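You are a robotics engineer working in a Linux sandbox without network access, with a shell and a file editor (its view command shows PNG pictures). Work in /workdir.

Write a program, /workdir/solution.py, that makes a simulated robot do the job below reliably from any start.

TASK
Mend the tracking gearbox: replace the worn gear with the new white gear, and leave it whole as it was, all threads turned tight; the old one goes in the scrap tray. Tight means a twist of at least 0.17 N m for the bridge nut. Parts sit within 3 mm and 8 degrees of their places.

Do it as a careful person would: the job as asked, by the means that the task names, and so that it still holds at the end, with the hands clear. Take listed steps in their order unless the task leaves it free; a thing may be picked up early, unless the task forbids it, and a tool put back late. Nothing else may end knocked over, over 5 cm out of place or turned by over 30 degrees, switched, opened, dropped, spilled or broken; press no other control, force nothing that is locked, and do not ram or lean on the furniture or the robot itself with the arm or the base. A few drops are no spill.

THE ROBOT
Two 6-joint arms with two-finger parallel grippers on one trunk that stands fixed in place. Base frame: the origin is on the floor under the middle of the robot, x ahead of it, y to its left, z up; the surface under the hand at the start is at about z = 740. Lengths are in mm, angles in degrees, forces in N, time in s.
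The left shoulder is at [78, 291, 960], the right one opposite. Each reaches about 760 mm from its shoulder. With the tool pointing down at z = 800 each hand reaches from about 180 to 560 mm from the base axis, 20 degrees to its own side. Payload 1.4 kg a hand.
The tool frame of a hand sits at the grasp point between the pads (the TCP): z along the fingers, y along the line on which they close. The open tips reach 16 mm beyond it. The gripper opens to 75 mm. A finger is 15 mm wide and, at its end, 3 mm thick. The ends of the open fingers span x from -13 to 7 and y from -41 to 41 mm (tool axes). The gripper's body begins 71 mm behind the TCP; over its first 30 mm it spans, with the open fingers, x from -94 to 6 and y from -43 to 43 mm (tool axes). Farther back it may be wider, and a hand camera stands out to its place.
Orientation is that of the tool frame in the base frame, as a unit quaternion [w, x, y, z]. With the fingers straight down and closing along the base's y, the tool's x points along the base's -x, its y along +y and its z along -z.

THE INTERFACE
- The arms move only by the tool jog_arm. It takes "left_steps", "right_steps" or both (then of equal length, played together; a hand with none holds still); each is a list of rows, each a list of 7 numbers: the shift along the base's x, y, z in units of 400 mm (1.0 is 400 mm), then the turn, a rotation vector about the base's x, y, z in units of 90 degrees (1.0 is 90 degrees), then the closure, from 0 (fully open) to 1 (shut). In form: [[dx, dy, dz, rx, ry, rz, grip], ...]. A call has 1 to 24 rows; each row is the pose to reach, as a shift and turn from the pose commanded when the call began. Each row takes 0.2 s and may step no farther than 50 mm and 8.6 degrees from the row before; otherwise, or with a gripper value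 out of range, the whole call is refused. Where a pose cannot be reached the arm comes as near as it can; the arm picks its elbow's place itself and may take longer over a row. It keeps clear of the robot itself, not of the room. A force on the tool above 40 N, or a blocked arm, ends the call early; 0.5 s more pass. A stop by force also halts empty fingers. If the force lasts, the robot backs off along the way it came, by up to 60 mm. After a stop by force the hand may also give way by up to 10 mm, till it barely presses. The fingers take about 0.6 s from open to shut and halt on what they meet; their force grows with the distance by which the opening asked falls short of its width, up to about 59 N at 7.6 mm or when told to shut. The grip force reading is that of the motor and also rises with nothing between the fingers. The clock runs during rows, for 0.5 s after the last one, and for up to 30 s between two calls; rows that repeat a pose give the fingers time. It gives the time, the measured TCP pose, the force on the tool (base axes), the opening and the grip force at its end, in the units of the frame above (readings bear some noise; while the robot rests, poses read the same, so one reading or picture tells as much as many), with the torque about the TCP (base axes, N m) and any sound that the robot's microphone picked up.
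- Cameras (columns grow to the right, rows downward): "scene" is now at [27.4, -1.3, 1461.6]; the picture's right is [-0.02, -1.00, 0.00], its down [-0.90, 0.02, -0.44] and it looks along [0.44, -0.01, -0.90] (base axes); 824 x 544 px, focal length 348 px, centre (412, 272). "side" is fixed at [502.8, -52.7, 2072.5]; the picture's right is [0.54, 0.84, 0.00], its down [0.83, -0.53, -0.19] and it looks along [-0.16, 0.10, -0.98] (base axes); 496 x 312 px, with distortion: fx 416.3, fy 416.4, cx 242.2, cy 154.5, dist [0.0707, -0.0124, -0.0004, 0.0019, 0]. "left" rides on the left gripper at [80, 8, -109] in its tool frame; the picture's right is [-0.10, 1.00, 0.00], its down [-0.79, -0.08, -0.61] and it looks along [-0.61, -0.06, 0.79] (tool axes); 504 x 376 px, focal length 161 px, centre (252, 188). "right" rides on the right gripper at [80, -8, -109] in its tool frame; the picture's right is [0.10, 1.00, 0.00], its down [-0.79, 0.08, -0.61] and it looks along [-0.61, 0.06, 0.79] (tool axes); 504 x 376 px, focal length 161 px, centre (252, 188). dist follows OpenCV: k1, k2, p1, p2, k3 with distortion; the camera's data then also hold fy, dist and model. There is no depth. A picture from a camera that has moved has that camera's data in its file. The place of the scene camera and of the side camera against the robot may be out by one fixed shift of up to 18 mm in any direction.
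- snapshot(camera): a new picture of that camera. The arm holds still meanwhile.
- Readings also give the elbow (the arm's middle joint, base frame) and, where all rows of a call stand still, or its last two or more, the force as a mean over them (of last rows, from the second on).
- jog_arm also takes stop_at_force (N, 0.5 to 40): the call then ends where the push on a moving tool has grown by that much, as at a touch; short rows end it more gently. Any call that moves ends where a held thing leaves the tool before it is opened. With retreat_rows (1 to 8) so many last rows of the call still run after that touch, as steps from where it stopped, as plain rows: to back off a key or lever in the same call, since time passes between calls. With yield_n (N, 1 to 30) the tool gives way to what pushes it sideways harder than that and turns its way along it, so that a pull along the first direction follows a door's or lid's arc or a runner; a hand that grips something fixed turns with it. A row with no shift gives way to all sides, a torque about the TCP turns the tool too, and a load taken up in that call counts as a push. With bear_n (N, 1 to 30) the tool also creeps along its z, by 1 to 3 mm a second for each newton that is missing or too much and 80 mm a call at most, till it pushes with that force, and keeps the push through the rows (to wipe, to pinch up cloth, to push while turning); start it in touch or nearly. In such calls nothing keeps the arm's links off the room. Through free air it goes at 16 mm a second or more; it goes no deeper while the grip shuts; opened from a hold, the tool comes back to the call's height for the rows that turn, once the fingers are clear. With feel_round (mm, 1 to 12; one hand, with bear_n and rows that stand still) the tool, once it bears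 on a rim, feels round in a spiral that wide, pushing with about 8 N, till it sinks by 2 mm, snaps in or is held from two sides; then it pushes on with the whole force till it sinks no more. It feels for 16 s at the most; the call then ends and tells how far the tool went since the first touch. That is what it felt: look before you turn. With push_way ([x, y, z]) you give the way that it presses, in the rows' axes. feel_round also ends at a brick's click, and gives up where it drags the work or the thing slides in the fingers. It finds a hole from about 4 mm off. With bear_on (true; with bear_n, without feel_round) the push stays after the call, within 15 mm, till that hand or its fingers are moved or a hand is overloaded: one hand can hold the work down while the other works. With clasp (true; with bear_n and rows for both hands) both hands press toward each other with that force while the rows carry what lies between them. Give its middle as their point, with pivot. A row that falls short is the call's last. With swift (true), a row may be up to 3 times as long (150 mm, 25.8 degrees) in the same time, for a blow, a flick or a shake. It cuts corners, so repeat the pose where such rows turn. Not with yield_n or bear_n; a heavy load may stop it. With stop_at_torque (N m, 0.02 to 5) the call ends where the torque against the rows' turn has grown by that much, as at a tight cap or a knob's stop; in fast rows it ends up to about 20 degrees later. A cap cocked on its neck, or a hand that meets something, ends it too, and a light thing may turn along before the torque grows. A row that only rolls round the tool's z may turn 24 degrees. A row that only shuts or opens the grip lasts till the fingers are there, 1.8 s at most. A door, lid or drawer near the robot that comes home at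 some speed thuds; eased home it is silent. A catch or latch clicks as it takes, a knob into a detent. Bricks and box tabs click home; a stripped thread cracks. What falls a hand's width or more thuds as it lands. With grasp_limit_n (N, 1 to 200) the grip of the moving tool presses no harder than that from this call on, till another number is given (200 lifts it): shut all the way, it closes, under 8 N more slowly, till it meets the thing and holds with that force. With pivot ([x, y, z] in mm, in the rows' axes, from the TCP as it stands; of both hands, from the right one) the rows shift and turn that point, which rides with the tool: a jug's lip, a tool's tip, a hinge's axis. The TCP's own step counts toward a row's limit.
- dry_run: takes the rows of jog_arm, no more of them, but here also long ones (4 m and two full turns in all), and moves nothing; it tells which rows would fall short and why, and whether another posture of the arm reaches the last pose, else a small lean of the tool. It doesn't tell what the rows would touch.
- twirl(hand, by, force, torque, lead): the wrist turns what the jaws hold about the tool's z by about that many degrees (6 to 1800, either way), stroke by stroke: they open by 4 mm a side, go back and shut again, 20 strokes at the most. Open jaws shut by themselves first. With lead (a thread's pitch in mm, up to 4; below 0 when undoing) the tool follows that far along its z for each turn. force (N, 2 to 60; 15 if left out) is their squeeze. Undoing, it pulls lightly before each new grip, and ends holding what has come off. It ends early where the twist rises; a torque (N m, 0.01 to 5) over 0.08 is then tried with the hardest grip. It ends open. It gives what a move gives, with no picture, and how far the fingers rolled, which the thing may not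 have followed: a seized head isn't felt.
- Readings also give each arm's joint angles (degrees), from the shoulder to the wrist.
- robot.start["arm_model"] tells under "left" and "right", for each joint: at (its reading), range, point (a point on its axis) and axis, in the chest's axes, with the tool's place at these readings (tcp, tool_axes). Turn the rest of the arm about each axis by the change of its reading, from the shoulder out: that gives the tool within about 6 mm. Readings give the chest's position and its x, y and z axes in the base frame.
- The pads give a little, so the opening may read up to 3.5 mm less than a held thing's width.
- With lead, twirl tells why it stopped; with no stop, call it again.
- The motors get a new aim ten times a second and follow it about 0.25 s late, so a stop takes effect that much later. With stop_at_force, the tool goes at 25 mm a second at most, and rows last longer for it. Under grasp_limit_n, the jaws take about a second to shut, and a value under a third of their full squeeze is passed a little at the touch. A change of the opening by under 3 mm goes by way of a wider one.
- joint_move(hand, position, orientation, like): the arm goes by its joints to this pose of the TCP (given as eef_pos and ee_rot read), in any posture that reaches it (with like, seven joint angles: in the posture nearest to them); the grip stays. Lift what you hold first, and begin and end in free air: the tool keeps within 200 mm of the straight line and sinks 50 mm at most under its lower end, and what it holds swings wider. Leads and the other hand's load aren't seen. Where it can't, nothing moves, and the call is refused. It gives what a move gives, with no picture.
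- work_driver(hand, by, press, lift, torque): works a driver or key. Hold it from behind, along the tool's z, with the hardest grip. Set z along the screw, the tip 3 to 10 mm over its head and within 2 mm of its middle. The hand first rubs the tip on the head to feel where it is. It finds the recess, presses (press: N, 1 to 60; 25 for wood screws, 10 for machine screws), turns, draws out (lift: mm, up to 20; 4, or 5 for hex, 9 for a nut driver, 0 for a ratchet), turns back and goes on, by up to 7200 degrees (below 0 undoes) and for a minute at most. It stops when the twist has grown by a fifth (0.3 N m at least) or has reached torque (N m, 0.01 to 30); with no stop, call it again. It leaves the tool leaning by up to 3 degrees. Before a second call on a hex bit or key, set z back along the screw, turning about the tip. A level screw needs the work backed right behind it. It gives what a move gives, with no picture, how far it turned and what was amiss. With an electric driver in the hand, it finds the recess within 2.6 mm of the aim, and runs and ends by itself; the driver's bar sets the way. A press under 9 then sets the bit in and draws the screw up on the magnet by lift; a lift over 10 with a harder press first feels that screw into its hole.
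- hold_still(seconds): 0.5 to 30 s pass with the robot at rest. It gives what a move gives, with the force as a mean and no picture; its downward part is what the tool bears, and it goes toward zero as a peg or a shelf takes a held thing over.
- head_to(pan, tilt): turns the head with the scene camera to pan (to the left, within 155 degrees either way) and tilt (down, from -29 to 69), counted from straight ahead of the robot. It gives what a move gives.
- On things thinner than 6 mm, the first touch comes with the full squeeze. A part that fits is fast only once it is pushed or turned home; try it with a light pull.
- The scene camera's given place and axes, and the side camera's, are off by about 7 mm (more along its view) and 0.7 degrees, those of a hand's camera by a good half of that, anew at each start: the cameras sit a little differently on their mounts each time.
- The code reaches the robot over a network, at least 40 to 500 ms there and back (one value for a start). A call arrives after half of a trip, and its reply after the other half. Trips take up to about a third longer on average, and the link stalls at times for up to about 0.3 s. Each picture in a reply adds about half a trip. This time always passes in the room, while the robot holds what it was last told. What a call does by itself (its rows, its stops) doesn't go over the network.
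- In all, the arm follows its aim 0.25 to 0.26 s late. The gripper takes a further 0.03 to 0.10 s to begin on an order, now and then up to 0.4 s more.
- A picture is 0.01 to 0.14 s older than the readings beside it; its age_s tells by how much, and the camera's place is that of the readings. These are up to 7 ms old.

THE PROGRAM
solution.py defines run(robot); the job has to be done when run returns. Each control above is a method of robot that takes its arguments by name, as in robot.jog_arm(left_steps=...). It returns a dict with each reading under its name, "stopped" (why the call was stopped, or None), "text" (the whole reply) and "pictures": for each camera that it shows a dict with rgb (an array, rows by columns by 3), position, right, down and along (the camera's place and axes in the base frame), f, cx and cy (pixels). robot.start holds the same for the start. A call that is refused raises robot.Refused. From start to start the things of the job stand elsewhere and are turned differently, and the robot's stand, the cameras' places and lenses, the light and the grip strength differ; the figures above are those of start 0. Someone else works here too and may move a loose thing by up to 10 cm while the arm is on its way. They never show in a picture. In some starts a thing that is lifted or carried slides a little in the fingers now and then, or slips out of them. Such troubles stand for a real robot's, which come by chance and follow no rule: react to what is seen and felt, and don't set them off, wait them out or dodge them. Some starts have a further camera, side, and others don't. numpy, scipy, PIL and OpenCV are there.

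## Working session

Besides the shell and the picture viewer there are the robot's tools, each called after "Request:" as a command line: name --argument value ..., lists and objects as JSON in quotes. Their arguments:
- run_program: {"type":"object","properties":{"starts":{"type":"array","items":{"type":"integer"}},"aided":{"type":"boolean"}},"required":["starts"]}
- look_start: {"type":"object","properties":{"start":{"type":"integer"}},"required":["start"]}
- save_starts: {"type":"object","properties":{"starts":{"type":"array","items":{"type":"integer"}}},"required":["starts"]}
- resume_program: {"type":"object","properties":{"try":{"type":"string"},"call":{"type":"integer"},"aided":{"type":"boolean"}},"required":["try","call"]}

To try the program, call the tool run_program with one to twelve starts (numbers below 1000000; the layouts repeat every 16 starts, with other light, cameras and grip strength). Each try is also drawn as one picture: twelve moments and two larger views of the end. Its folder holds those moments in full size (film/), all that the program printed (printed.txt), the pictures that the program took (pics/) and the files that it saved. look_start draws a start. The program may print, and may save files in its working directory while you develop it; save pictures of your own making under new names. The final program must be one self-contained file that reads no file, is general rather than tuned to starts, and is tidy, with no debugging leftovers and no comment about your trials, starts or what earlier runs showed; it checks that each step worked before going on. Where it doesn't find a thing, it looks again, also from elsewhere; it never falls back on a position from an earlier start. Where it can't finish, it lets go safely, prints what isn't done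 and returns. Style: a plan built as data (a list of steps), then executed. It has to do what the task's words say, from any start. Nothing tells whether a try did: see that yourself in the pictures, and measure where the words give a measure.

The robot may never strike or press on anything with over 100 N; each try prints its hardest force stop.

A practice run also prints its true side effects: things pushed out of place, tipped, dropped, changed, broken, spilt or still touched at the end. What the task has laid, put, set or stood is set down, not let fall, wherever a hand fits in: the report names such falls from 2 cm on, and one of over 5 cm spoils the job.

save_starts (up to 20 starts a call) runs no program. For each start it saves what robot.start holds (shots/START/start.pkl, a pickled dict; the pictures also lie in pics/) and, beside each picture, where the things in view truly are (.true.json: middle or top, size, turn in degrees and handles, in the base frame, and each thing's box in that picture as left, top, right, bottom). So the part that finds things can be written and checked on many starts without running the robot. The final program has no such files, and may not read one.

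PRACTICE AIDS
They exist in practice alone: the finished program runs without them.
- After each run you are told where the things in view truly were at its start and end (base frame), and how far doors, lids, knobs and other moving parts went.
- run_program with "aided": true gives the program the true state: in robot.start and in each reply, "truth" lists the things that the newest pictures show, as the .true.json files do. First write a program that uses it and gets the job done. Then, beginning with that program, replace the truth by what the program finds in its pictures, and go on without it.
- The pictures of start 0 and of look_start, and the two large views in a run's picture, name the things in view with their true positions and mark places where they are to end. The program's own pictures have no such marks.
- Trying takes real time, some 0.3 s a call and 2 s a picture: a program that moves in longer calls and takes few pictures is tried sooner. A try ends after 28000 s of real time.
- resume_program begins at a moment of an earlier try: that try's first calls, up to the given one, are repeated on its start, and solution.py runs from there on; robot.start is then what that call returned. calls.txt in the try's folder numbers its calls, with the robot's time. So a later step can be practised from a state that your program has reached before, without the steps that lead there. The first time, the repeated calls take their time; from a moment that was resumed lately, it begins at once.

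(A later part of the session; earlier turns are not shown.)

```bash
cd /workdir/dev; cat src/d_hand.py
```

```text
# ---------------------------------------------------------------- arms

class Chain:
    """The kinematics of one arm, as its motors read them."""
    JOINTS = [0, 1, 3, 4, 5, 6]

    def __init__(self, start, side):
        model, chest = start["arm_model"][side], np.array(start["chest position"])
        self.zero = np.radians(model["at"])[self.JOINTS]
        self.low, self.high = np.radians(model["range"])[self.JOINTS].T
        self.points = np.array(model["point"])[self.JOINTS] + chest
        self.axes = np.array(model["axis"])[self.JOINTS]
        self.axes /= np.linalg.norm(self.axes, axis=1)[:, None]
        self.tool = pose(turn(turn_of(np.array(model["tool_axes"]).T)), np.array(model["tcp"]) + chest)

    def forward(self, joints):
        """The tool's pose, its Jacobian and a point on each joint's axis."""
        frame, points, axes = np.eye(4), [], []
        for point, axis, angle in zip(self.points, self.axes, joints - self.zero):
            points.append(frame[:3, :3] @ point + frame[:3, 3])
            axes.append(frame[:3, :3] @ axis)
            rotation = turn(axis * angle)
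            frame = frame @ pose(rotation, point - rotation @ point)
        frame, points, axes = frame @ self.tool, np.array(points), np.array(axes)
        return frame, np.vstack([np.cross(axes, frame[:3, 3] - points).T, axes.T]), points

    def backward(self, target, joints=None):
        """Joint angles that reach the target, or None; without a start, those with the elbow up."""
        if joints is None:
            wrist = apply(target, WRIST) - self.points[0]
            bearing = np.arctan2(wrist[1], wrist[0])
            roll = (heading(target) - bearing + np.pi) % (2 * np.pi) - np.pi
            joints = np.array([bearing * self.axes[0, 2], 0.6, 1.4, 0.9, np.pi / 2, -roll * self.axes[0, 2]])
        weights = np.repeat([1.0, 200.0], 3)
        for _ in range(25):
            frame, jacobian, _ = self.forward(joints)
            miss = weights * np.r_[target[:3, 3] - frame[:3, 3],
                                   cv2.Rodrigues(target[:3, :3] @ frame[:3, :3].T)[0].ravel()]
            if np.linalg.norm(miss) < 0.02:
                return joints
            jacobian = jacobian * weights[:, None]
            step = np.linalg.solve(jacobian.T @ jacobian + 4 * np.eye(6), jacobian.T @ miss)
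            joints = np.clip(joints + step / max(1, np.abs(step).max() / 0.4), self.low, self.high)
        return None

    def room(self, joints):
        """How far the joints are from their ends, and the elbow from stretching, in degrees."""
        return np.degrees(min((joints - self.low).min(), (self.high - joints).min(), joints[2] - np.radians(25)))


class Truing:
    """Learns from pictures how far the tool truly lies from where the motors read it.

    A Kalman filter over the weights of a linear model: a motion of the gearbox,
    joint offsets, sag, play, fixed shifts and turns of the tool, and a last term
    that holds only near the present pose.
    """
    WORLD = np.sqrt(spread(18, 0.6))
    LINKS = ((1.3, 1, 2), (1.0, 2, 3), (0.45, 3, 4), (1.1, 5, 6))  # kg, midway between two points

    def __init__(self, chain):
        self.chain = chain
        self.centre = np.zeros(3)
        self.weights = np.zeros(self.terms(chain.zero, np.zeros(6))[1].shape[1])
        self.doubt = np.eye(len(self.weights))

    def terms(self, joints, play):
        frame, jacobian, points = self.chain.forward(joints)
        ends = np.vstack([points, frame[:3, 3]])
        load = np.zeros(6)
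        for mass, first, second in self.LINKS:
            lever = (ends[first] + ends[second]) / 2 - points
            load[:first + 1] -= 0.00981 * mass * np.sum(jacobian[3:].T * np.cross(lever, UP), 1)[:first + 1]
        per_degree = np.radians(jacobian)
        return frame, np.hstack([
            carry(frame[:3, 3] - self.centre) @ self.WORLD,
            per_degree * 1.2,
            per_degree * load * (0, 0.05, 0.1, 0.5, 1.0, 0),
            per_degree * play * (0.15, 0.04, 0.04, 0.08, 0.1, 0.1),
            per_degree * np.sin(joints) * 0.4,
            per_degree * np.cos(joints) * 0.4,
            np.eye(6)[:, 3:] * np.radians(2.5),
            np.kron(np.eye(2), frame[:3, :3]) @ np.sqrt(spread(1, 1)),
            np.sqrt(spread(0.4, 0.15))])

    def pose(self, joints, play):
        frame, terms = self.terms(joints, play)
        return moved(frame, terms @ self.weights)

    def covariance(self, joints, play):
        terms = self.terms(joints, play)[1]
        return terms @ self.doubt @ terms.T

    def wander(self, angle):
        """Forgets the local term as the joints move on."""
        keep = np.ones(len(self.weights))
        keep[-6:] = np.exp(-angle / np.radians(8))
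        self.weights *= keep
        self.doubt = self.doubt * np.outer(keep, keep) + np.diag(1 - keep ** 2)

    def unsettle(self, mm, degrees):
        """Allows for the gearbox having slid and turned on the board."""
        self.doubt[:6, :6] += spread((mm, mm, 0), (0, 0, degrees)) / np.diag(self.WORLD) ** 2

    def learn(self, joints, play, seen, noise):
        frame, terms = self.terms(joints, play)
        gain = self.doubt @ terms.T @ np.linalg.inv(terms @ self.doubt @ terms.T + noise)
        self.weights += gain @ (difference(seen, frame) - terms @ self.weights)
        self.doubt -= gain @ terms @ self.doubt


class Hand:
    """One arm with its gripper and camera. Its poses are true ones, in the gearbox's world."""
    FRICTION = np.radians([0.17, 0.55, 0.45, 0.25, 0.28, 0.26])  # how far each joint trails its command
    OPEN = 75.0

    def __init__(self, robot, side):
        self.robot, self.side = robot, side
        self.sign = 1 if side == "left" else -1
        self.chain = Chain(robot.start, side)
        self.truing = Truing(self.chain)
        axes = np.array([[-0.0976 * self.sign, -0.7875, -0.6087], [0.9952, -0.0770 * self.sign, -0.0598 * self.sign],
                         [0, -0.6117, 0.7911]])
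        self.mount = pose(turn(turn_of(axes)), (80, 8 * self.sign, -109.3))
        self.play = np.zeros(6)
        self.closure = 0.0
        self.landings = 0
        self.joints = self.chain.zero
        self.note(robot.start)
        self.command = self.chain.forward(self.joints)[0]

    def note(self, reply):
        """Takes in the readings; the position, being read more finely, refines the joint angles."""
        self.reply = reply
        joints = np.radians(reply[self.side + "_joint angles"])[Chain.JOINTS]
        frame, jacobian, _ = self.chain.forward(joints)
        reach = jacobian[:3]
        miss = np.array(reply[self.side + "_eef_pos"]) - frame[:3, 3]
        joints = joints + reach.T @ np.linalg.solve(reach @ reach.T + 1e4 * np.eye(3), miss)
        self.truing.wander(np.abs(joints - self.joints).max())
        self.joints = joints
        self.gap = reply[self.side + "_finger_gap"]
        self.torque = reply[self.side + "_moment"][2]

    @property
    def tool(self):
        return self.truing.pose(self.joints, self.play)

    @property
    def camera(self):
        return self.tool @ self.mount

    def joints_for(self, target, start):
        """The readings at which the tool, coming from the start, truly has the target's pose; or None."""
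        joints, error = start, difference(self.tool, self.chain.forward(self.joints)[0])
        origin = self.joints if start is None else start
        for _ in range(2):
            joints = self.chain.backward(moved(target, -error), joints)
            if joints is None:
                return None
            play = np.where(np.abs(joints - origin) > np.radians(0.2), np.sign(joints - origin), self.play)
            error = self.truing.terms(joints, play)[1] @ self.truing.weights
        return self.chain.backward(moved(target, -error), joints)

    def goal_for(self, target, start):
        joints = self.joints_for(target, start)
        if joints is None:
            raise Trouble(f"the {self.side} hand cannot reach that far")
        return joints

    def settle(self):
        """Waits until the arm has come to rest."""
        for _ in range(8):
            before = np.array(self.reply[self.side + "_eef_pos"])
            self.note(self.robot.hold_still(seconds=0.5))
            if np.linalg.norm(self.reply[self.side + "_eef_pos"] - before) < 0.35:
                return

    def row(self, frame, closure):
        return [*(difference(frame, self.command) / np.repeat([400, np.pi / 2], 3)), closure]

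    def send(self, rows, **options):
        """Plays rows of (commanded pose, closure); tells whether all of them ran."""
        longest = np.array([45, np.radians(8.4)]) * (3 if options.get("swift") else 1)
        steps, last = [], self.command
        for frame, closure in rows:
            way = difference(frame, last)
            count = int(np.max(np.linalg.norm(way.reshape(2, 3), axis=1) / longest)) + 1
            steps += [(moved(last, way * k / count), closure) for k in range(1, count + 1)]
            last = frame
        for k in range(0, len(steps), 24):
            batch = steps[k:k + 24]
            reply = self.robot.jog_arm(**{self.side + "_steps": [self.row(*step) for step in batch]}, **options)
            self.note(reply)
            self.command, self.closure = batch[-1]
            if reply["stopped"] or "out of reach" in reply["text"]:
                self.command, self.landings = self.chain.forward(self.joints)[0], 0
                return False
        return True

    def follow(self, path, touching=False, **options):
        """Takes the joints along a path, leading each by its friction. A number in it sets the fingers' gap.

        Unless the hand is touching something, where it lands corrects what is known of its command.
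        """
        anchor, lead, frame, closure, rows = self.joints, np.zeros(6), self.command, self.closure, []
        for item in path:
            if np.isscalar(item):
                closure = 1 - item / self.OPEN
            else:
                goal, moving = item, np.abs(item - anchor) > np.radians(0.06)
                lead, anchor = np.where(moving, np.sign(item - anchor), lead), np.where(moving, item, anchor)
                frame = self.chain.forward(np.clip(item + lead * self.FRICTION,
                                                   self.chain.low + 0.01, self.chain.high - 0.01))[0]
            rows.append((frame, closure))
        self.play = np.where(lead != 0, lead, self.play)
        done = self.send(rows, **options)
        if done and not touching and lead.any():
            self.settle()
            self.landings += 1
            miss = difference(self.chain.forward(self.joints)[0], self.chain.forward(goal)[0])
            self.command = moved(self.command, miss * max(1 / (self.landings + 0.2), 0.25))
        return done

    def line(self, target, step=30.0, start=None):
        """A joint path on which the tool goes straight to the target, step mm a row."""
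        joints = self.joints if start is None else start
        here = self.chain.forward(joints)[0]
        way = difference(self.chain.forward(self.goal_for(target, joints))[0], here)
        count = int(max(np.linalg.norm(way[:3]) / step, np.linalg.norm(way[3:]) / np.radians(7))) + 1
        path = []
        for k in range(1, count + 1):
            joints = self.chain.backward(moved(here, way * k / count), joints)
            if joints is None:
                raise Trouble(f"the {self.side} hand cannot go straight there")
            path.append(joints)
        return path

    def sweep(self, start, goal):
        """A path that is straight in the joints, and so within reach, but raised where it would sag below its ends."""
        count = 1
        while True:
            path = [start + (goal - start) * k / count for k in range(count + 1)]
            frames = [self.chain.forward(joints)[0] for joints in path]
            steps = np.array([difference(b, a) for a, b in zip(frames, frames[1:])])
            over = max(np.linalg.norm(steps[:, :3], axis=1).max() / 36,
                       np.linalg.norm(steps[:, 3:], axis=1).max() / np.radians(7.4))
            if over <= 1:
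                break
            count = int(count * over) + 1
        for k, frame in enumerate(frames):
            sag = min(frames[0][2, 3], frames[-1][2, 3]) - frame[2, 3]
            raised = self.chain.backward(shift(z=sag) @ frame, path[k]) if sag > 1 else None
            path[k] = path[k] if raised is None else raised
        return path[1:]

    def glide(self, target, step=30.0, **options):
        return self.follow(self.line(target, step), **options)

    def rise(self, height, step=10.0):
        """Goes straight up to the height, or as nearly so as the arm can."""
        up = shift(z=height - self.tool[2, 3])
        if up[2, 3] > 4:
            try:
                self.glide(up @ self.tool, step)
            except Trouble:
                self.send([(up @ self.command, self.closure)])

    def travel(self, target, height):
        """Goes up to the height, over and down to the target."""
        above = shift(z=max(0, height - target[2, 3])) @ target
        goal = self.goal_for(above, None)
        self.rise(height)
        path = self.sweep(self.joints, goal)
        if above[2, 3] > target[2, 3]:
            path += self.line(target, 20, goal)
        if not self.follow(path):
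            raise Trouble(f"the {self.side} hand did not get there ({self.reply['stopped'] or 'out of reach'})")

    def miss(self, target):
        """How far the tool is from a pose, in mm; height counts little, yaw as at the plate's ends."""
        return np.linalg.norm(difference(target, self.tool) * (1, 1, 0.4, 0, 0, POSTS[0]))

    def home_in(self, target, tolerance):
        """Comes down onto a pose until it lands within the tolerance.

        Each joint comes from the same side every time, so that its friction acts alike.
        """
        for _ in range(5):
            if self.miss(target) < tolerance:
                return
            goal = self.goal_for(target, self.joints)
            way = goal - self.goal_for(shift(z=8) @ target, goal)
            start = goal - np.where(way < np.radians(-0.03), -1, 1) * np.maximum(np.abs(way), np.radians(0.4))
            goal = self.goal_for(target, start)
            self.landings = 0
            self.follow([start + (goal - start) * share for share in (0, 0, 0, 0.3, 0.6, 0.85, 1)])
            self.say("home", difference(self.tool, target))

    def path(self, targets):
        """A joint path through poses that lie close together."""
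        path = [self.joints]
        for target in targets:
            path.append(self.goal_for(target, path[-1]))
        return path[1:]

    def room_at(self, target):
        """How freely the arm takes this pose, in degrees to its nearest limit."""
        joints = self.chain.backward(target)
        if joints is not None:
            error = self.truing.terms(joints, self.play)[1] @ self.truing.weights
            joints = self.chain.backward(moved(target, -error), joints)
        return -1 if joints is None else self.chain.room(joints)

    def meets_body(self, target):
        """Asks the robot whether the arm, coming down to this pose, would meet its own body."""
        read = moved(target, np.r_[-4, 0, -8, 0, 0, 0] - difference(self.tool, self.chain.forward(self.joints)[0]))
        rows = [self.row(frame, self.closure) for frame in (shift(z=140) @ read, read)]
        return "body" in self.robot.dry_run(**{self.side + "_steps": rows})["text"]

    def bearing(self, place):
        """The direction from the shoulder to a place, in degrees."""
        return np.degrees(np.arctan2(*(place[:3, 3] - self.chain.points[0])[1::-1]))

    def reach(self, place):
        """The level distance from the shoulder to a place."""
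        return np.linalg.norm((place[:3, 3] - self.chain.points[0])[:2])

    def picture(self):
        view = View(self.robot.snapshot(camera=self.side)["pictures"][self.side])
        view.hide(hand_hulls(self.gap), inverse(self.mount))
        return view
```

```bash
cd /workdir/dev; cat src/e_bench.py
```

```text
# ---------------------------------------------------------------- knowing what is where

class Bench:
    """What is known of the things on the board."""

    def __init__(self, robot):
        self.robot = robot
        self.hands = [Hand(robot, side) for side in ("left", "right")]
        self.table = 740.0
        self.board = self.gearbox = None
        self.scene_error = None  # takes the scene camera's given pose to its true one
        self.seated = {name: 0.0 for name in KINDS if name not in ("white gear", "tray")}  # height over the seat
        self.lying = {}          # poses of the loose things
        self.hints = {}          # places at which to seek a thing that is lost
        self.hand = None         # the working hand, which alone is out over the board
        self.held = None         # name of the part in that hand
        self.hold = None         # its pose in the tool's frame
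        self.taken = None        # the same as expected from gripping it
        self.grip = None         # the grip last tried
        self.snags = Counter()   # how often each grip has failed in the present step
        self.trued = set()       # the hands whose cameras have been measured

    def seat(self, name, height=0.0):
        return self.gearbox @ shift(*KINDS[name].seat) @ shift(z=height)

    def place(self, name):
        """Where a thing is; None if that is not known."""
        if name in self.seated:
            return self.seat(name, np.clip(self.seated[name], 0, KINDS[name].lands or None))
        return self.hand.tool @ self.hold if name == self.held else self.lying.get(name)

    def forget(self, name):
        if self.place(name) is not None:
            self.hints[name] = [self.place(name)]
        self.seated.pop(name, None)
        self.lying.pop(name, None)
        if self.held == name:
            self.held = None

    def assembly(self, without=()):
        """The chassis with the parts that sit on it; the gears, having play, do not lend their edges."""
        solids = CHASSIS + RESTS
        for name in sorted(set(self.seated) - set(without)):
            part = offset_solids(KINDS[name].solids, (inverse(self.gearbox) @ self.place(name))[:3, 3])
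            solids = solids + [s._replace(edges=None) if "gear" in name else s for s in part]
        return solids

    def loose(self, without=()):
        return [(place, KINDS[name].solids) for name, place in self.lying.items() if name not in without]

    def obstacles(self, without=()):
        return [(self.gearbox, self.assembly(without))] + self.loose(without)

    def in_tray(self, place):
        return "tray" in self.lying and np.abs((inverse(self.lying["tray"]) @ place)[:2, 3]).max() < 30

    def supports(self, name):
        """All that a thing could lie on."""
        return self.obstacles([name] if name != "tray" else KINDS) + [(self.board, [BOARD, TABLE])]

    def gap_round(self, name, place):
        """How far a thing at this pose is from touching anything; below 0 where it would be inside something."""
        return clearance(apply(place, skin(KINDS[name].solids)), self.supports(name))

    def rested(self, name, place):
        """The pose close to this one in which a thing lies flat or on its side, on even ground; or None."""
        solids, axis = KINDS[name].solids, place[:3, 2]
        middle = middle_of(place, solids)
        rest = aligned(place, axis * ((0, 0, 1) if abs(axis[2]) > 0.7 else (1, 1, 0)), middle)
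        drops = [drop_from(middle + (x, y, 10), self.supports(name)) for x in (-6, 6) for y in (-6, 6)]
        if max(drops) < min(drops) + 1:
            rest[2, 3] += middle[2] + 10 - min(drops) - lowest(rest, solids)
            if apart(rest, place, solids) < 12 and self.gap_round(name, shift(z=1.5) @ rest) > -1:
                return rest
        return None

    @property
    def safe_height(self):
        """The height at which the tool, with whatever hangs from it, passes over everything."""
        hanging = self.hand.tool[2, 3] - lowest(self.place(self.held), KINDS[self.held].solids) if self.held else 0
        return self.board[2, 3] + STUD_TOP + max(50, hanging + 22)

    def unsettle(self, mm=0.6, degrees=0.25):
        """The gearbox stands loose, so each touch may have moved it a little."""
        for hand in self.hands:
            hand.truing.unsettle(mm, degrees)


class Watcher(Bench):
    """Keeps that knowledge true with the hand cameras."""

    def look(self, at_gearbox=False):
        """Takes a hand picture; trues the arm on the gearbox and checks the held part in it."""
        view = self.hand.picture()
        if self.held:
            self.check_hold(view)
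        if not self.true_up(view, 0.42 if at_gearbox else 0.6) and at_gearbox:
            self.unsettle(4, 1.5)
            if not self.true_up(view, 0.5, wide=True):
                raise Trouble("the gearbox is not where it was")
        return view

    def true_up(self, view, least_share, wide=False):
        """Fits the gearbox to the view, which tells where the working hand truly is."""
        hand = self.hand
        camera = hand.camera
        back = inverse(camera)
        others = [(back @ place, solids) for place, solids in self.loose()]
        if self.held:
            others.append((inverse(hand.mount) @ self.hold, KINDS[self.held].solids))
        guess, solids, centre = back @ self.gearbox, self.assembly(), inverse(hand.mount)[:3, 3]
        doubt = turned(4 * hand.truing.covariance(hand.joints, hand.play) + spread(1.5, 0.5), back[:3, :3])
        start = view.search(guess, solids) if wide else None
        fit = view.fit(guess, solids, others, centre, doubt, (8, 6, 4, 3, 2.5) if wide else (5, 3, 2.5), start)
        self.say("true", None, fit.matched, round(fit.share, 2), "wide" * wide, difference(self.gearbox @ inverse(fit.frame) @ inverse(hand.mount), hand.tool))
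        if fit.matched < 60 or fit.share < least_share:
            return False
        seen = self.gearbox @ inverse(fit.frame) @ inverse(hand.mount)
        noise = np.linalg.inv(fit.information / 1.2 ** 2 + np.linalg.inv(spread(100, 30)))
        hand.truing.learn(hand.joints, hand.play, seen, turned(noise, camera[:3, :3]) + spread(0.1, 0.05))
        return True

    def fit_part(self, view, camera, name, guess, doubt, reaches=(5, 3, 2.5), least=12):
        """Fits a part near a guessed pose, whose doubt is given in the world's axes.

        Gives its pose and the share of its edges that were found there, or 0 for fewer than least points.
        """
        back, solids = inverse(camera), KINDS[name].solids
        others = [(back @ place, body) for place, body in self.obstacles([name])]
        if self.held not in (None, name):
            others.append((back @ self.place(self.held), KINDS[self.held].solids))
        frame = back @ guess
        fit = view.fit(frame, solids, others, middle_of(frame, solids), turned(doubt, back[:3, :3]), reaches)
        return camera @ fit.frame, fit.share * (fit.matched >= least)

    def has_between_fingers(self, name):
        width = self.grip.width(KINDS[name])
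        return abs(self.hand.gap - width) < 3 + 0.05 * width

    def check_grip(self, name):
        if not self.has_between_fingers(name):
            self.forget(name)
            raise Trouble(f"the {name} is not between the fingers")

    def check_hold(self, view):
        """Measures how the held part sits between the fingers, where it may also have slid."""
        hand = self.hand
        self.check_grip(self.held)
        guess = hand.tool @ self.taken
        (place, share), (slid, slid_share) = (
            self.fit_part(view, hand.camera, self.held, guess, turned(doubt, hand.tool[:3, :3]), reaches, least)
            for doubt, reaches, least in ((spread((1.5, 0.25, 0.5), (0.3, 0.6, 0.4)), (5, 3, 2.5), 12),
                                          (spread((6, 0.25, 4), (0.3, 8, 0.4)), (10, 7, 5, 3, 2.5), 25)))
        self.say("hold", self.held, share, difference(inverse(hand.tool) @ place, self.taken), slid_share, difference(inverse(hand.tool) @ slid, self.taken))
        if slid_share > max(0.65, share + 0.25):
            self.hold = self.taken = inverse(hand.tool) @ slid
        elif share > 0.5:
            self.hold = inverse(hand.tool) @ place

    def fit_on_pin(self, view, name, expected):
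        return self.fit_part(view, self.hand.camera, name, self.seat(name, expected), spread((0.4, 0.4, 4), 0.3))

    def height_on_pin(self, view, name, expected):
        """How high over its seat a hand picture shows a part; None if it does not show there."""
        place, share = self.fit_on_pin(view, name, expected)
        self.say("on pin", name, share, difference(place, self.seat(name)))
        return place[2, 3] - self.seat(name)[2, 3] if share > 0.55 else None

    def fit_lying(self, view, camera, name, guess):
        """Fits a loose thing near a guess; the plate is tried both ways round."""
        rest = self.rested(name, guess)
        doubt = spread((6, 6, 3), (12, 12, 8)) if rest is None else spread((6, 6, 0.7), (0.4, 0.4, 8))
        place, share = self.fit_part(view, camera, name, guess if rest is None else rest, doubt, (7, 5, 3, 2.5))
        if name == "plate":
            other_way = self.fit_part(view, camera, name, place @ pose(turn(np.pi * UP)), doubt)
            if other_way[1] > share + 0.03:
                return other_way
        return place, share

    def confirm(self, view, camera, name, guess):
        """Takes a loose thing's pose from the view if the thing shows near the guess."""
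        place, share = self.fit_lying(view, camera, name, guess)
        found = share > (0.52 if KINDS[name].solids[0].round else 0.8)
        if found:
            self.lying[name] = place
        self.say("confirm", name, found, share)
        return found

    def watch(self, name, view):
        """Checks in a hand picture that a loose thing lies where it did; gives by how many mm it is off."""
        before = self.lying[name]
        if not self.confirm(view, self.hand.camera, name, before):
            self.forget(name)
            raise Trouble(f"the {name} is not where it was")
        return apart(self.lying[name], before, KINDS[name].solids)


class Seeker(Watcher):
    """Finds the things at the start, and again when they have been moved or have fallen."""
    LOOKOUTS = [(x, y) for y in (-190, 190, -60, 60) for x in (-70, 100)]
    HEIGHTS = np.array([8.0, 45.0, 85.0])  # on the board, on the chassis, on top of the gearbox

    def sightings(self, view, camera, name, centre=None, span=400):
        """Level poses, at the centre's height, where a view has a thing's colour in about its shape."""
        centre = apply(self.board, (BOARD.x, 0, 0)) if centre is None else centre
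        return colour_peaks(view, camera, KINDS[name].solids, centre, span, self.obstacles([name]), self.board)

    def rest(self, hand):
        """Brings a hand back beside the board."""
        height = hand.tool[2, 3] if self.board is None else self.safe_height
        hand.travel(pose(pointing_down(0, 10), (240, 305 * hand.sign, self.table + 240)), height)
        if self.hand is hand and not self.held:
            self.hand = None

    def scene(self):
        return View(self.robot.snapshot(camera="scene")["pictures"]["scene"])

    def survey(self):
        """With both hands out of the way, finds the gearbox, the tray and the new gear."""
        for hand in self.hands:
            self.rest(hand)
        self.gearbox = np.eye(4)
        for head in (None, (0, 54), (15, 60), (-15, 60)):
            if head:
                self.robot.head_to(pan=head[0], tilt=head[1])
            view = self.scene()
            fit = find_gearbox(view, self.assembly(), self.table)
            if fit:
                break
        else:
            raise Trouble("the gearbox was not found")
        self.board = self.gearbox = level(view.given @ fit.frame)
        self.scene_error = self.gearbox @ inverse(view.given @ fit.frame)
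        for hand in self.hands:
            hand.truing.centre = self.gearbox[:3, 3]
        camera = self.scene_error @ view.given
        for name in ("tray", "white gear"):
            self.hints[name] = self.sightings(view, camera, name)
            if not any(self.confirm(view, camera, name, guess) for guess in self.hints[name]):
                self.locate(name)

    def review(self):
        """The scene camera finds the gearbox anew and gives hints for the things that are lost."""
        view = self.scene()
        camera = self.scene_error @ view.given
        guess, solids = inverse(camera) @ self.gearbox, self.assembly()
        doubt = turned(spread((40, 40, 0.5), (0.2, 0.2, 15)), guess[:3, :3])
        others = [(inverse(camera) @ place, body) for place, body in self.loose()]
        fit = max((view.fit(guess, solids, others, guess[:3, 3], doubt, (5, 4, 3, 2.5, 2), start)
                   for start in (guess, view.search(guess, solids, 60, range(-16, 17, 4), (1,)))),
                  key=lambda fit: fit.matched)
        self.say("review", None, fit.matched, round(fit.share, 2), difference(camera @ fit.frame, self.gearbox))
        if fit.share > 0.55:
            if np.linalg.norm(difference(camera @ fit.frame, self.gearbox) * (1, 1, 0, 0, 0, POSTS[0])) > 15:
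                self.gearbox = level(camera @ fit.frame)
                self.unsettle(4, 1.5)
            else:
                camera = self.gearbox @ inverse(fit.frame)
        for name in KINDS:
            if self.place(name) is None:
                self.hints[name] = self.hints.get(name, [])[:1] + self.sightings(view, camera, name)

    def hover(self, target):
        """Takes the working hand to a pose, or as near to it as the arm goes freely and clear of everything."""
        hand = self.hand
        for _ in range(40):
            outward = target[:2, 3] - hand.chain.points[0, :2]
            points = apply(target, hand_points(hand.OPEN))
            if clearance(points, self.obstacles()) < (45 if self.held else 15):
                target[2, 3] += 10
            elif points[:, 0].min() < BODY_FRONT or clearance(points, [(self.board, BEHIND_BOARD)]) < 15:
                target[0, 3] += 10 * np.sign(self.board[0, 3] - target[0, 3])
            elif hand.room_at(target) < 10:
                target[:2, 3] += 0.06 * outward * (330 / np.linalg.norm(outward) - 1)
            else:
                break
        if not self.held:
            hand.closure = 0.0
        hand.travel(target, self.safe_height)

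    def call_up(self, hand):
        """Makes this the working hand; the first time, it learns its camera and its arm."""
        if self.hand not in (None, hand):
            self.rest(self.hand)
        self.hand = hand
        if hand.side in self.trued:
            return
        seen = 0
        for ahead, aside, yaw, lean in ((-10, 50, -10, 12), (-30, 40, -55, 25), (-20, 80, 25, 20)):
            self.hover(pose(pointing_down(yaw * hand.sign, lean), apply(self.gearbox, (ahead, aside * hand.sign, 150))))
            view = hand.picture()
            if not seen:
                hand.mount = find_mount([view], [hand.gap], hand.mount)[0]
            seen += self.true_up(view, 0.55, wide=True)
        if seen < 2:
            raise Trouble(f"the {hand.side} hand's camera did not find the gearbox")
        self.trued.add(hand.side)

    def peer_at(self, point, distance, aside=0):
        """Takes a picture of a point with the handier hand, its fingers pointing there from that far off."""
        place = shift(*point)
        if not self.held:
            self.call_up(min(self.hands, key=lambda hand: abs(hand.reach(place) - 350) - 60 * (hand is self.hand)))
        hand = self.hand
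        rotation = pointing_down(hand.bearing(place) + aside, np.clip((hand.reach(place) - 250) / 6, 10, 35))
        self.hover(pose(rotation, point - distance * rotation[:, 2]))
        return self.look()

    def has_free_pin(self, name):
        return KINDS[name].seat not in [None] + [KINDS[other].seat for other in self.seated]

    def hunt(self, view, name, centre, span):
        """The pose of a thing in a hand picture, whichever way up it lies; None if it does not show."""
        camera, solids, known = self.hand.camera, KINDS[name].solids, self.obstacles([name])
        heights, options = self.board[2, 3] + self.HEIGHTS, [(1.1, None)]
        if self.has_free_pin(name):
            place, share = self.fit_on_pin(view, name, KINDS[name].lands / 2)
            options.append((Patch(view, camera, solids, place, known).overlap(place) + share + 0.1, place))
        for height in heights - self.HEIGHTS[0] if name == "plate" else centre[2:]:
            for guess in self.sightings(view, camera, name, np.r_[centre[:2], height], span):
                patch = Patch(view, camera, solids, guess, known)
                for start in patch.likeliest(heights) if solids[0].round else [guess]:
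                    for near in (start, self.fit_part(view, camera, name, start, spread(12, 15), (8, 5, 3, 2.5))[0]):
                        place, share = self.fit_lying(view, camera, name, near)
                        if abs(self.gap_round(name, place)) < 6:
                            bonus = 0.1 * (self.rested(name, place) is not None)
                            options.append((patch.overlap(place) + share + bonus, place))
        self.say("hunt", name, view, centre, span, options)
        return max(options, key=lambda option: option[0])[1]

    def enter(self, name, place):
        """Notes a thing's pose, as sitting on its pin where it does."""
        kind = KINDS[name]
        if self.has_free_pin(name):
            height = place[2, 3] - self.seat(name)[2, 3]
            if apart(place, self.seat(name, height), kind.solids) < 3.5 and place[2, 3] < self.board[2, 3] + kind.pin - 2:
                self.seated[name] = height if height > kind.lands + 2.5 else np.clip(height - 0.3, 0, kind.lands)
                return
        self.lying[name] = place

    def seek_at(self, name, point):
        """Looks for a thing from above a point of the board and, if it shows anywhere, again from close by."""
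        place = self.hunt(self.peer_at(point, 150), name, point, 400)
        if place is not None:
            point = np.r_[place[:2, 3], lowest(place, KINDS[name].solids)]
            for aside in (0, 50, -50):
                place = self.hunt(self.peer_at(point, 45, aside), name, point, 70)
                if place is not None:
                    return self.enter(name, place)

    def locate(self, name):
        """Where a thing is; if that is not known, it is sought at the likely places, then all over the board."""
        for place in self.hints.get(name, []) + [self.board @ shift(x, y) for x, y in self.LOOKOUTS]:
            if self.place(name) is None:
                self.seek_at(name, np.r_[place[:2, 3], self.board[2, 3]])
        if self.place(name) is None:
            raise Trouble(f"the {name} was not found")
        return self.place(name)
```

```bash
cd /workdir/dev; cat src/f_grips.py; cat src/z_dev.py; cat exp/full.py
```

```text
# ---------------------------------------------------------------- choosing grips and spots

SLACK = 14.0  # how much wider than a part the fingers open round it
LEANS = (10, 18, 2, 26, -6, 34, 42)
ALL_LEANS = range(-175, 181, 5)


class Grip(namedtuple("Grip", "hand lean side", defaults=[None])):
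    """A way to hold a part.

    lean: of the tool against the part's axis, about the closing line; side: the
    tool's yaw against a long part's. Both are in degrees, as are all yaws.
    """

    @property
    def on_rim(self):
        return abs(self.lean) > 50

    def width(self, kind):
        return 2 * kind.solids[0].a - 1 if self.on_rim else kind.width

    def pose(self, place, kind, yaw):
        """The tool's pose for holding the part at a place; the yaw counts only for a round part."""
        closing = -np.sign(self.side) * place[:3, 0] if self.side else pointing_down(yaw, 0)[:, 1]
        axis, across = place[:3, 2], np.cross(closing, place[:3, 2])
        across /= np.linalg.norm(across)
        rotation = np.c_[across, np.cross(axis, across), axis] @ pointing_down(0, self.lean)
        if not self.on_rim:
            tips = apply(place, (0, 0, kind.tips + 5 * abs(np.sin(np.radians(self.lean)))))
            return pose(rotation, tips - rotation @ (1 - abs(self.lean) / 12, 0, TIP))
        target = pose(rotation, middle_of(place, kind.solids) - rotation @ (-1, 0, 10))
        tips = apply(target, [(-8, 0, TIP), (7, 0, TIP)])[:, 2].min()
        return shift(z=max(0, lowest(place, kind.solids) + 1 - tips)) @ target

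    def yaws(self, place):
        """The tool's yaws worth trying at a place, each with its cost."""
        if self.side:
            return [(0, 0)]
        if abs(place[2, 2]) < 0.7:
            return [(0, np.degrees(np.arctan2(place[1, 2], place[0, 2])) + half) for half in (0, 180)]
        return [(0.06 * abs(aside), self.hand.bearing(place) + aside) for aside in (0, 20, -20, 45, -45, 70, -70, 95, -95)]


# How a nut is turned: the grip and the tool's yaws at the ends and the middle of a stroke.
Swing = namedtuple("Swing", "grip low middle high")


class Planner(Seeker):
    """Chooses hands, grips and spots on the board by reach and by clearance."""

    def awkwardness(self, name, grip, place, yaw):
        """The cost of holding a part so; infinite where the arm or the room forbids it."""
        hand, target = grip.hand, grip.pose(place, KINDS[name], yaw)
        room = hand.room_at(target) if target[2, 2] < -0.55 else 0
        if room > 6:
            room = min(room, hand.room_at(shift(z=self.safe_height - target[2, 3]) @ target) + 3)
        if room <= 6:
            return np.inf
        shape = hand_points(grip.width(KINDS[name]) + SLACK)
        points = apply(target, shape)
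        gap = clearance(points, self.obstacles([name]) + [(self.board, BEHIND_BOARD)])
        over_board = clearance(points - 8 * np.outer(shape[:, 2] < -50, UP), [(self.board, [BOARD, TABLE])])
        near_body = points[:, 0].min() < BODY_FRONT
        if gap < 2 or over_board < -3.5 or near_body and hand.meets_body(target):
            return np.inf
        return max(0, 22 - room) + 3 * max(0, 7 - gap) + 4 * near_body + 0.02 * hand.reach(place)

    def rate(self, name, grip, place):
        """The least cost of a grip on a part at the place, and the tool's yaw that gives it."""
        best = (np.inf, 0.0)
        for cost, yaw in grip.yaws(place):
            if cost + 0.02 * grip.hand.reach(place) < best[0]:
                best = min(best, (cost + self.awkwardness(name, grip, place, yaw), yaw))
        return best

    def yaw_for(self, name, grip, place):
        cost, yaw = self.rate(name, grip, place)
        if cost == np.inf:
            raise Trouble(f"the {grip.hand.side} hand cannot hold the {name} there")
        return yaw

    def choose_grips(self, name, places, count=1, leans=LEANS):
        """The best grips that serve at all of the part's places, each with its cost."""
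        found = []
        for lean in leans:
            for hand in self.hands:
                for side in (None,) if KINDS[name].solids[0].round else (-90, 90):
                    grip = Grip(hand, lean, side)
                    cost = 0.5 * abs(lean - LEANS[0]) + 3 * (hand is not self.hand) + 8 * self.snags[grip]
                    limit = found[-1][0] if len(found) == count else np.inf
                    for place in places:
                        cost += self.rate(name, grip, place)[0] if cost < limit else 0
                    if cost < limit:
                        found = sorted(found + [(cost, grip)], key=lambda item: item[0])[:count]
        return found

    def choose_swing(self, name):
        """The swing that turns a nut through the longest stroke."""
        options, place = [], self.seat(name, THREAD)
        for hand in self.hands:
            bearing = hand.bearing(place)
            for lean in (8, 16, 24, 32):
                grip = Grip(hand, lean)

                def fits(aside):
                    return hand.room_at(grip.pose(shift(z=10) @ place, KINDS[name], bearing + aside)) > 10
                left, right = (next((aside - 10 for aside in range(0, 101, 10) if not fits(way * aside)), 100)
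                               for way in (1, -1))
                swing = Swing(grip, bearing - right, bearing + (left - right) / 2, bearing + left)
                if left + right >= 70 and self.awkwardness(name, grip, place, swing.middle) < np.inf:
                    options.append((2 * lean - left - right + 0.1 * hand.reach(place), swing))
        if not options:
            raise Trouble(f"no hand can turn the {name}")
        return min(options, key=lambda option: option[0])[1]

    def free_spots(self, name):
        """Places on the board where the part would lie clear of everything; one is kept for the plate."""
        solids, others, spots = KINDS[name].solids, self.obstacles([name]), []
        if name != "plate" and "plate" in self.seated:
            others.append((self.choose_move("plate", self.seat("plate"))[1], PLATE))
        shape = np.vstack([footprint(solids, 14) * (1, 1, 0) + height * UP for height in (5, 26)])
        for yaw in (0,) if solids[0].round else (0, -90, 90):
            for x in np.arange(BOARD.x - BOARD.a + 25, 100, 12):
                for y in np.arange(-280, 281, 20):
                    spot = self.board @ pose(turn(np.radians(yaw) * UP), (x, y, 0))
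                    points = apply(spot, shape)
                    if inside(BOARD, self.board, points).min() > 6 and clearance(points, others) > 16:
                        spots.append(spot)
        return spots

    def choose_move(self, name, source, held_by=None, goal=None):
        """A grip for the part at its source (unless it is held) and a free spot that this grip serves too.

        With a goal, some grip must lead on from the spot to there.
        """
        spots, best = self.free_spots(name), (np.inf, None, None)
        for cost, grip in [(0, held_by)] if held_by else self.choose_grips(name, [source], 6):
            detours = [0.03 * np.linalg.norm(difference(spot, source if goal is None else goal) * (1, 1, 0, 0, 0, 60))
                       + 0.06 * abs(np.clip(reach, 280, 400) - reach) for spot in spots for reach in [grip.hand.reach(spot)]]
            for k in np.argsort(detours)[:40]:
                total = 2 * cost + detours[k]
                total += self.rate(name, grip, spots[k])[0] if total + 7 < best[0] else np.inf
                if total < best[0] and (goal is None or self.choose_grips(name, [spots[k], goal])):
                    best = (total, grip, spots[k])
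        return best[1:] if best[1] else self.choose_turn(name, source, held_by, spots)

    def turning_frame(self, name, hand, spots):
        """A spot, turned to a yaw, at which the hand can lean far both ways; or None."""
        best = (np.inf, None)
        for spot in sorted(spots, key=lambda spot: abs(hand.reach(spot) - 310))[:120:2]:
            for yaw in hand.bearing(spot) + np.array([-80, 80, -70, 70, -90, 90]):
                cost = self.awkwardness(name, Grip(hand, -40), spot, yaw)
                cost += self.awkwardness(name, Grip(hand, 45), spot, yaw) if cost < best[0] else 0
                if cost < best[0]:
                    best = (cost, pose(turn(np.radians(yaw) * UP), spot[:3, 3]))
            if best[0] < 25:
                break
        return best[1]

    def choose_turn(self, name, source, held_by, spots):
        """For a round part that no ordinary grip stands up: another grip, and a resting pose as near upright as can be."""
        solids = KINDS[name].solids
        grips = [held_by] if held_by else [grip for _, grip in self.choose_grips(name, [source], 40, ALL_LEANS)]
        frames = {hand: self.turning_frame(name, hand, spots) for hand in {grip.hand for grip in grips} if solids[0].round}
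        for rest, off, sign, grip in product((0, 90, 180), (0, -5, 5, -10, 10, -15), (1, -1), grips):
            frame = frames.get(grip.hand)
            if frame is not None:
                place = frame @ pose(turn((0, sign * np.radians(rest + off), 0)))
                place[2, 3] += frame[2, 3] - lowest(place, solids)
                if self.awkwardness(name, grip, place, np.degrees(heading(frame))) < np.inf:
                    return grip, place
        raise Trouble(f"the {name} cannot be moved to a free spot")


# ---------------------------------------------------------------- dev harness
import pickle, time, os, sys, copy
np.set_printoptions(precision=1, suppress=True, linewidth=170)
DEV = {"calls": 0, "log": [], "fits": [], "hunts": [], "t0": time.time()}
class Spy:
    def __init__(s, robot): s._r = robot; s.start = robot.start; s.Refused = robot.Refused
    def __getattr__(s, name):
        f = getattr(s._r, name)
        def call(**kw):
            fumble = name == "jog_arm" and DEV.get("fumble") and DEV["fumble"](kw)
            r = f(**kw); DEV["calls"] += 1; DEV["log"].append((DEV["calls"], name, kw, r))
            if fumble: r["stopped"] = "own drop"; print("FUMBLE", DEV["calls"], fumble)
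            if name == "dry_run": return r
            if "time" in r: DEV["time"] = r["time"]
            for line in r["text"].split("\n"):
                if not line.startswith(("time:", "left_", "right_", "chest", "head pan", "taken", "left joints", "right joints")): print("   NOTE", DEV["calls"], line[:300])
            if name == "snapshot": DEV["pic"] = DEV["calls"]
            DEV["truth"] = r.get("truth")
            return r
        return call
_fit = View.fit
def _spy_fit(s, guess, solids, others, centre, doubt, *a, **k):
    f = _fit(s, guess, solids, others, centre, doubt, *a, **k)
    if sys._getframe(2).f_code.co_name != "hunt" and sys._getframe(3).f_code.co_name != "hunt": DEV["fits"].append(dict(pic=DEV.get("pic"), guess=guess, solids=[tuple(x) for x in solids], others=[(T, [tuple(x) for x in S]) for T, S in others], frame=f.frame, centre=centre, doubt=doubt, matched=f.matched, share=f.share, free=np.packbits(s.free > .5)))
    return f
View.fit = _spy_fit
def mark(job, label):
    st = {k: v for k, v in job.__dict__.items() if k not in ("robot", "hands", "hand")}
    st["hand"] = job.hand.side if job.hand else None
    st["snags"] = Counter()
    if st.get("grip"): st["grip"] = (st["grip"].hand.side,) + tuple(st["grip"][1:])
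    hs = [dict({k: v for k, v in h.__dict__.items() if k not in ("robot", "chain", "truing")}, _chain=h.chain.__dict__, _truing={k: v for k, v in h.truing.__dict__.items() if k != "chain"}) for h in job.hands]
    pickle.dump((st, hs, DEV["calls"], DEV.get("chassis")), open("state_%d.pkl" % DEV["calls"], "wb"))
    print("MARK %s: call %d, sim %.0f s, real %.0f s" % (label, DEV["calls"], DEV.get("time", 0), time.time() - DEV["t0"]))
def restore(robot, path):
    st, hs, DEV["calls"], DEV["chassis"] = pickle.load(open(path, "rb"))
    job = Job.__new__(Job); job.hints = {}; job.__dict__.update(st); job.robot = robot; job.hands = []
    for d in hs:
        h = Hand.__new__(Hand); h.chain = Chain.__new__(Chain); h.chain.__dict__.update(d.pop("_chain")); h.truing = Truing.__new__(Truing); h.truing.__dict__.update(d.pop("_truing")); h.truing.chain = h.chain
        h.__dict__.update(d); h.robot = robot; job.hands.append(h)
    job.hand = {h.side: h for h in job.hands}.get(st["hand"])
    if st.get("grip"): job.grip = Grip({h.side: h for h in job.hands}[st["grip"][0]], *st["grip"][1:])
    return job
def tell(*names):
    for t in DEV.get("truth") or []:
        if t["name"] in names and "centre" in t: print("   truth", t["name"], t["centre"], t.get("yaw"), t.get("tilt"))
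def state(h, label=""):
    r = h.reply; s = h.side
    print("  %-12s t=%.0f tool %s F %s M %s gap %.1f grip %.1f lag %s" % (label, r["time"], h.tool[:3,3], r[s+"_force"], r[s+"_moment"], h.gap, r[s+"_gripper_force"], deg(difference(h.chain.forward(h.joints)[0], h.command))))
TRUE_NAMES = {"left nut": "bridge nut", "right nut": "bridge nut", "plate": "bridge plate", "tray": "scrap tray"}
HALF = {"left nut": 7.4, "right nut": 7.4, "plate": 3, "tray": 12.3}
def truth_of(job, name, place=None):
    T = [t for t in DEV.get("truth") or [] if "centre" in t]
    for t in T:
        if t["name"] == "gearbox chassis" and DEV.get("chassis") is None: DEV["chassis"] = np.array(t["centre"]) - (0, 0, 45)
        if t["name"] == "gearbox chassis": DEV["now"] = t
    if name is None:
        t = DEV.get("now")
        return "| chassis moved %s yaw %d tilt %d" % (np.array(t["centre"]) - (0, 0, 45) - DEV["chassis"], t["yaw"] + 90, t["tilt"]) if t else ""
    place = job.place(name) if place is None else place
    if DEV.get("chassis") is None: return ""
    if place is None: return "| unknown; true %s" % [(np.array(t["centre"]) - DEV["chassis"], t["tilt"]) for t in T if t["name"] == TRUE_NAMES.get(name, name)]
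    origin = np.array(DEV["now"]["centre"]) - (0, 0, 45) if DEV.get("now") else DEV["chassis"]
    mine = apply(inverse(job.gearbox) @ place, (0, 0, HALF.get(name, 9)))
    T = [t for t in T if t["name"] == TRUE_NAMES.get(name, name)]
    if not T: return "| mine %s" % np.round(mine, 1)
    t = min(T, key=lambda t: np.linalg.norm(np.array(t["centre"]) - origin - mine))
    c = np.array(t["centre"]) - origin
    return "| true %s yaw %d tilt %d err %s mytilt %.1f" % (c.astype(int), t["yaw"], t["tilt"], np.round(mine - c, 1), np.degrees(tilt(place)))
def _say(job, label, name, *words):
    if label == "MARK": return mark(job, "%d %s" % words)
    if label == "TROUBLE": print("TROUBLE", DEV["calls"], repr(words[0])); DEV.setdefault("troubles", []).append((DEV["calls"], str(words[0]))); return mark(job, "trouble")
    if label == "hunt":
        view, centre, span, options = words; score, place = max(options, key=lambda o: o[0])
        DEV["hunts"].append(dict(pic=DEV["pic"], name=name, centre=centre, span=span, free=np.packbits(view.free > .5), camera=job.hand.camera, truth=DEV.get("truth"), chassis=DEV.get("chassis"), options=options,
                                 state={k: copy.deepcopy(getattr(job, k)) for k in ("board", "gearbox", "seated", "lying")}))
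        if place is None: return print("  %d hunt %s span %d nothing; best %s" % (DEV["calls"], name, span, sorted(round(o[0], 2) for o in options[1:])[-1:]), truth_of(job, name))
        rivals = [o[0] for o in options[1:] if apart(o[1], place, KINDS[name].solids) > 10]
        return print("  %d hunt %s span %d score %.2f rival %.2f" % (DEV["calls"], name, span, score, max(rivals + [0])), truth_of(job, name, place))
    h = job.hand or job.hands[0]; r = h.reply
    words = [deg(w) if isinstance(w, np.ndarray) and w.shape == (6,) else round(float(w), 2) if isinstance(w, float) else w for w in words]
    print("  %d %s %s" % (DEV["calls"], label, name or ""), *words, "%s gap %.1f Fz %.0f Mz %.2f" % (h.side[0].upper(), h.gap, r[h.side + "_force"][2], r[h.side + "_moment"][2]), truth_of(job, name))
Bench.say = _say
Hand.say = lambda h, label, d: print('  %d %s' % (DEV['calls'], label), deg(d))
def dump():
    for n, name, kw, r in DEV["log"]:
        r.pop("text", None) if not r.get("stopped") else None
    pickle.dump(dict(log=DEV["log"], fits=DEV["fits"], hunts=DEV["hunts"]), open("log.pkl", "wb"))
def deg(v): return np.r_[v[:3], np.degrees(v[3:])]
def start_number(): return int(os.getcwd().split("start")[-1])
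import traceback, sys
_run = run
def run(robot):
    out = sys.stdout; sys.stdout = open("trace.txt", "w", buffering=1)
    try: _run(Spy(robot))
    except Exception: traceback.print_exc(file=sys.stdout)
    finally:
        dump(); sys.stdout = out
        print(open("trace.txt").read().strip().split("\n")[-1][:200], DEV.get("time"), DEV.get("troubles"))
```

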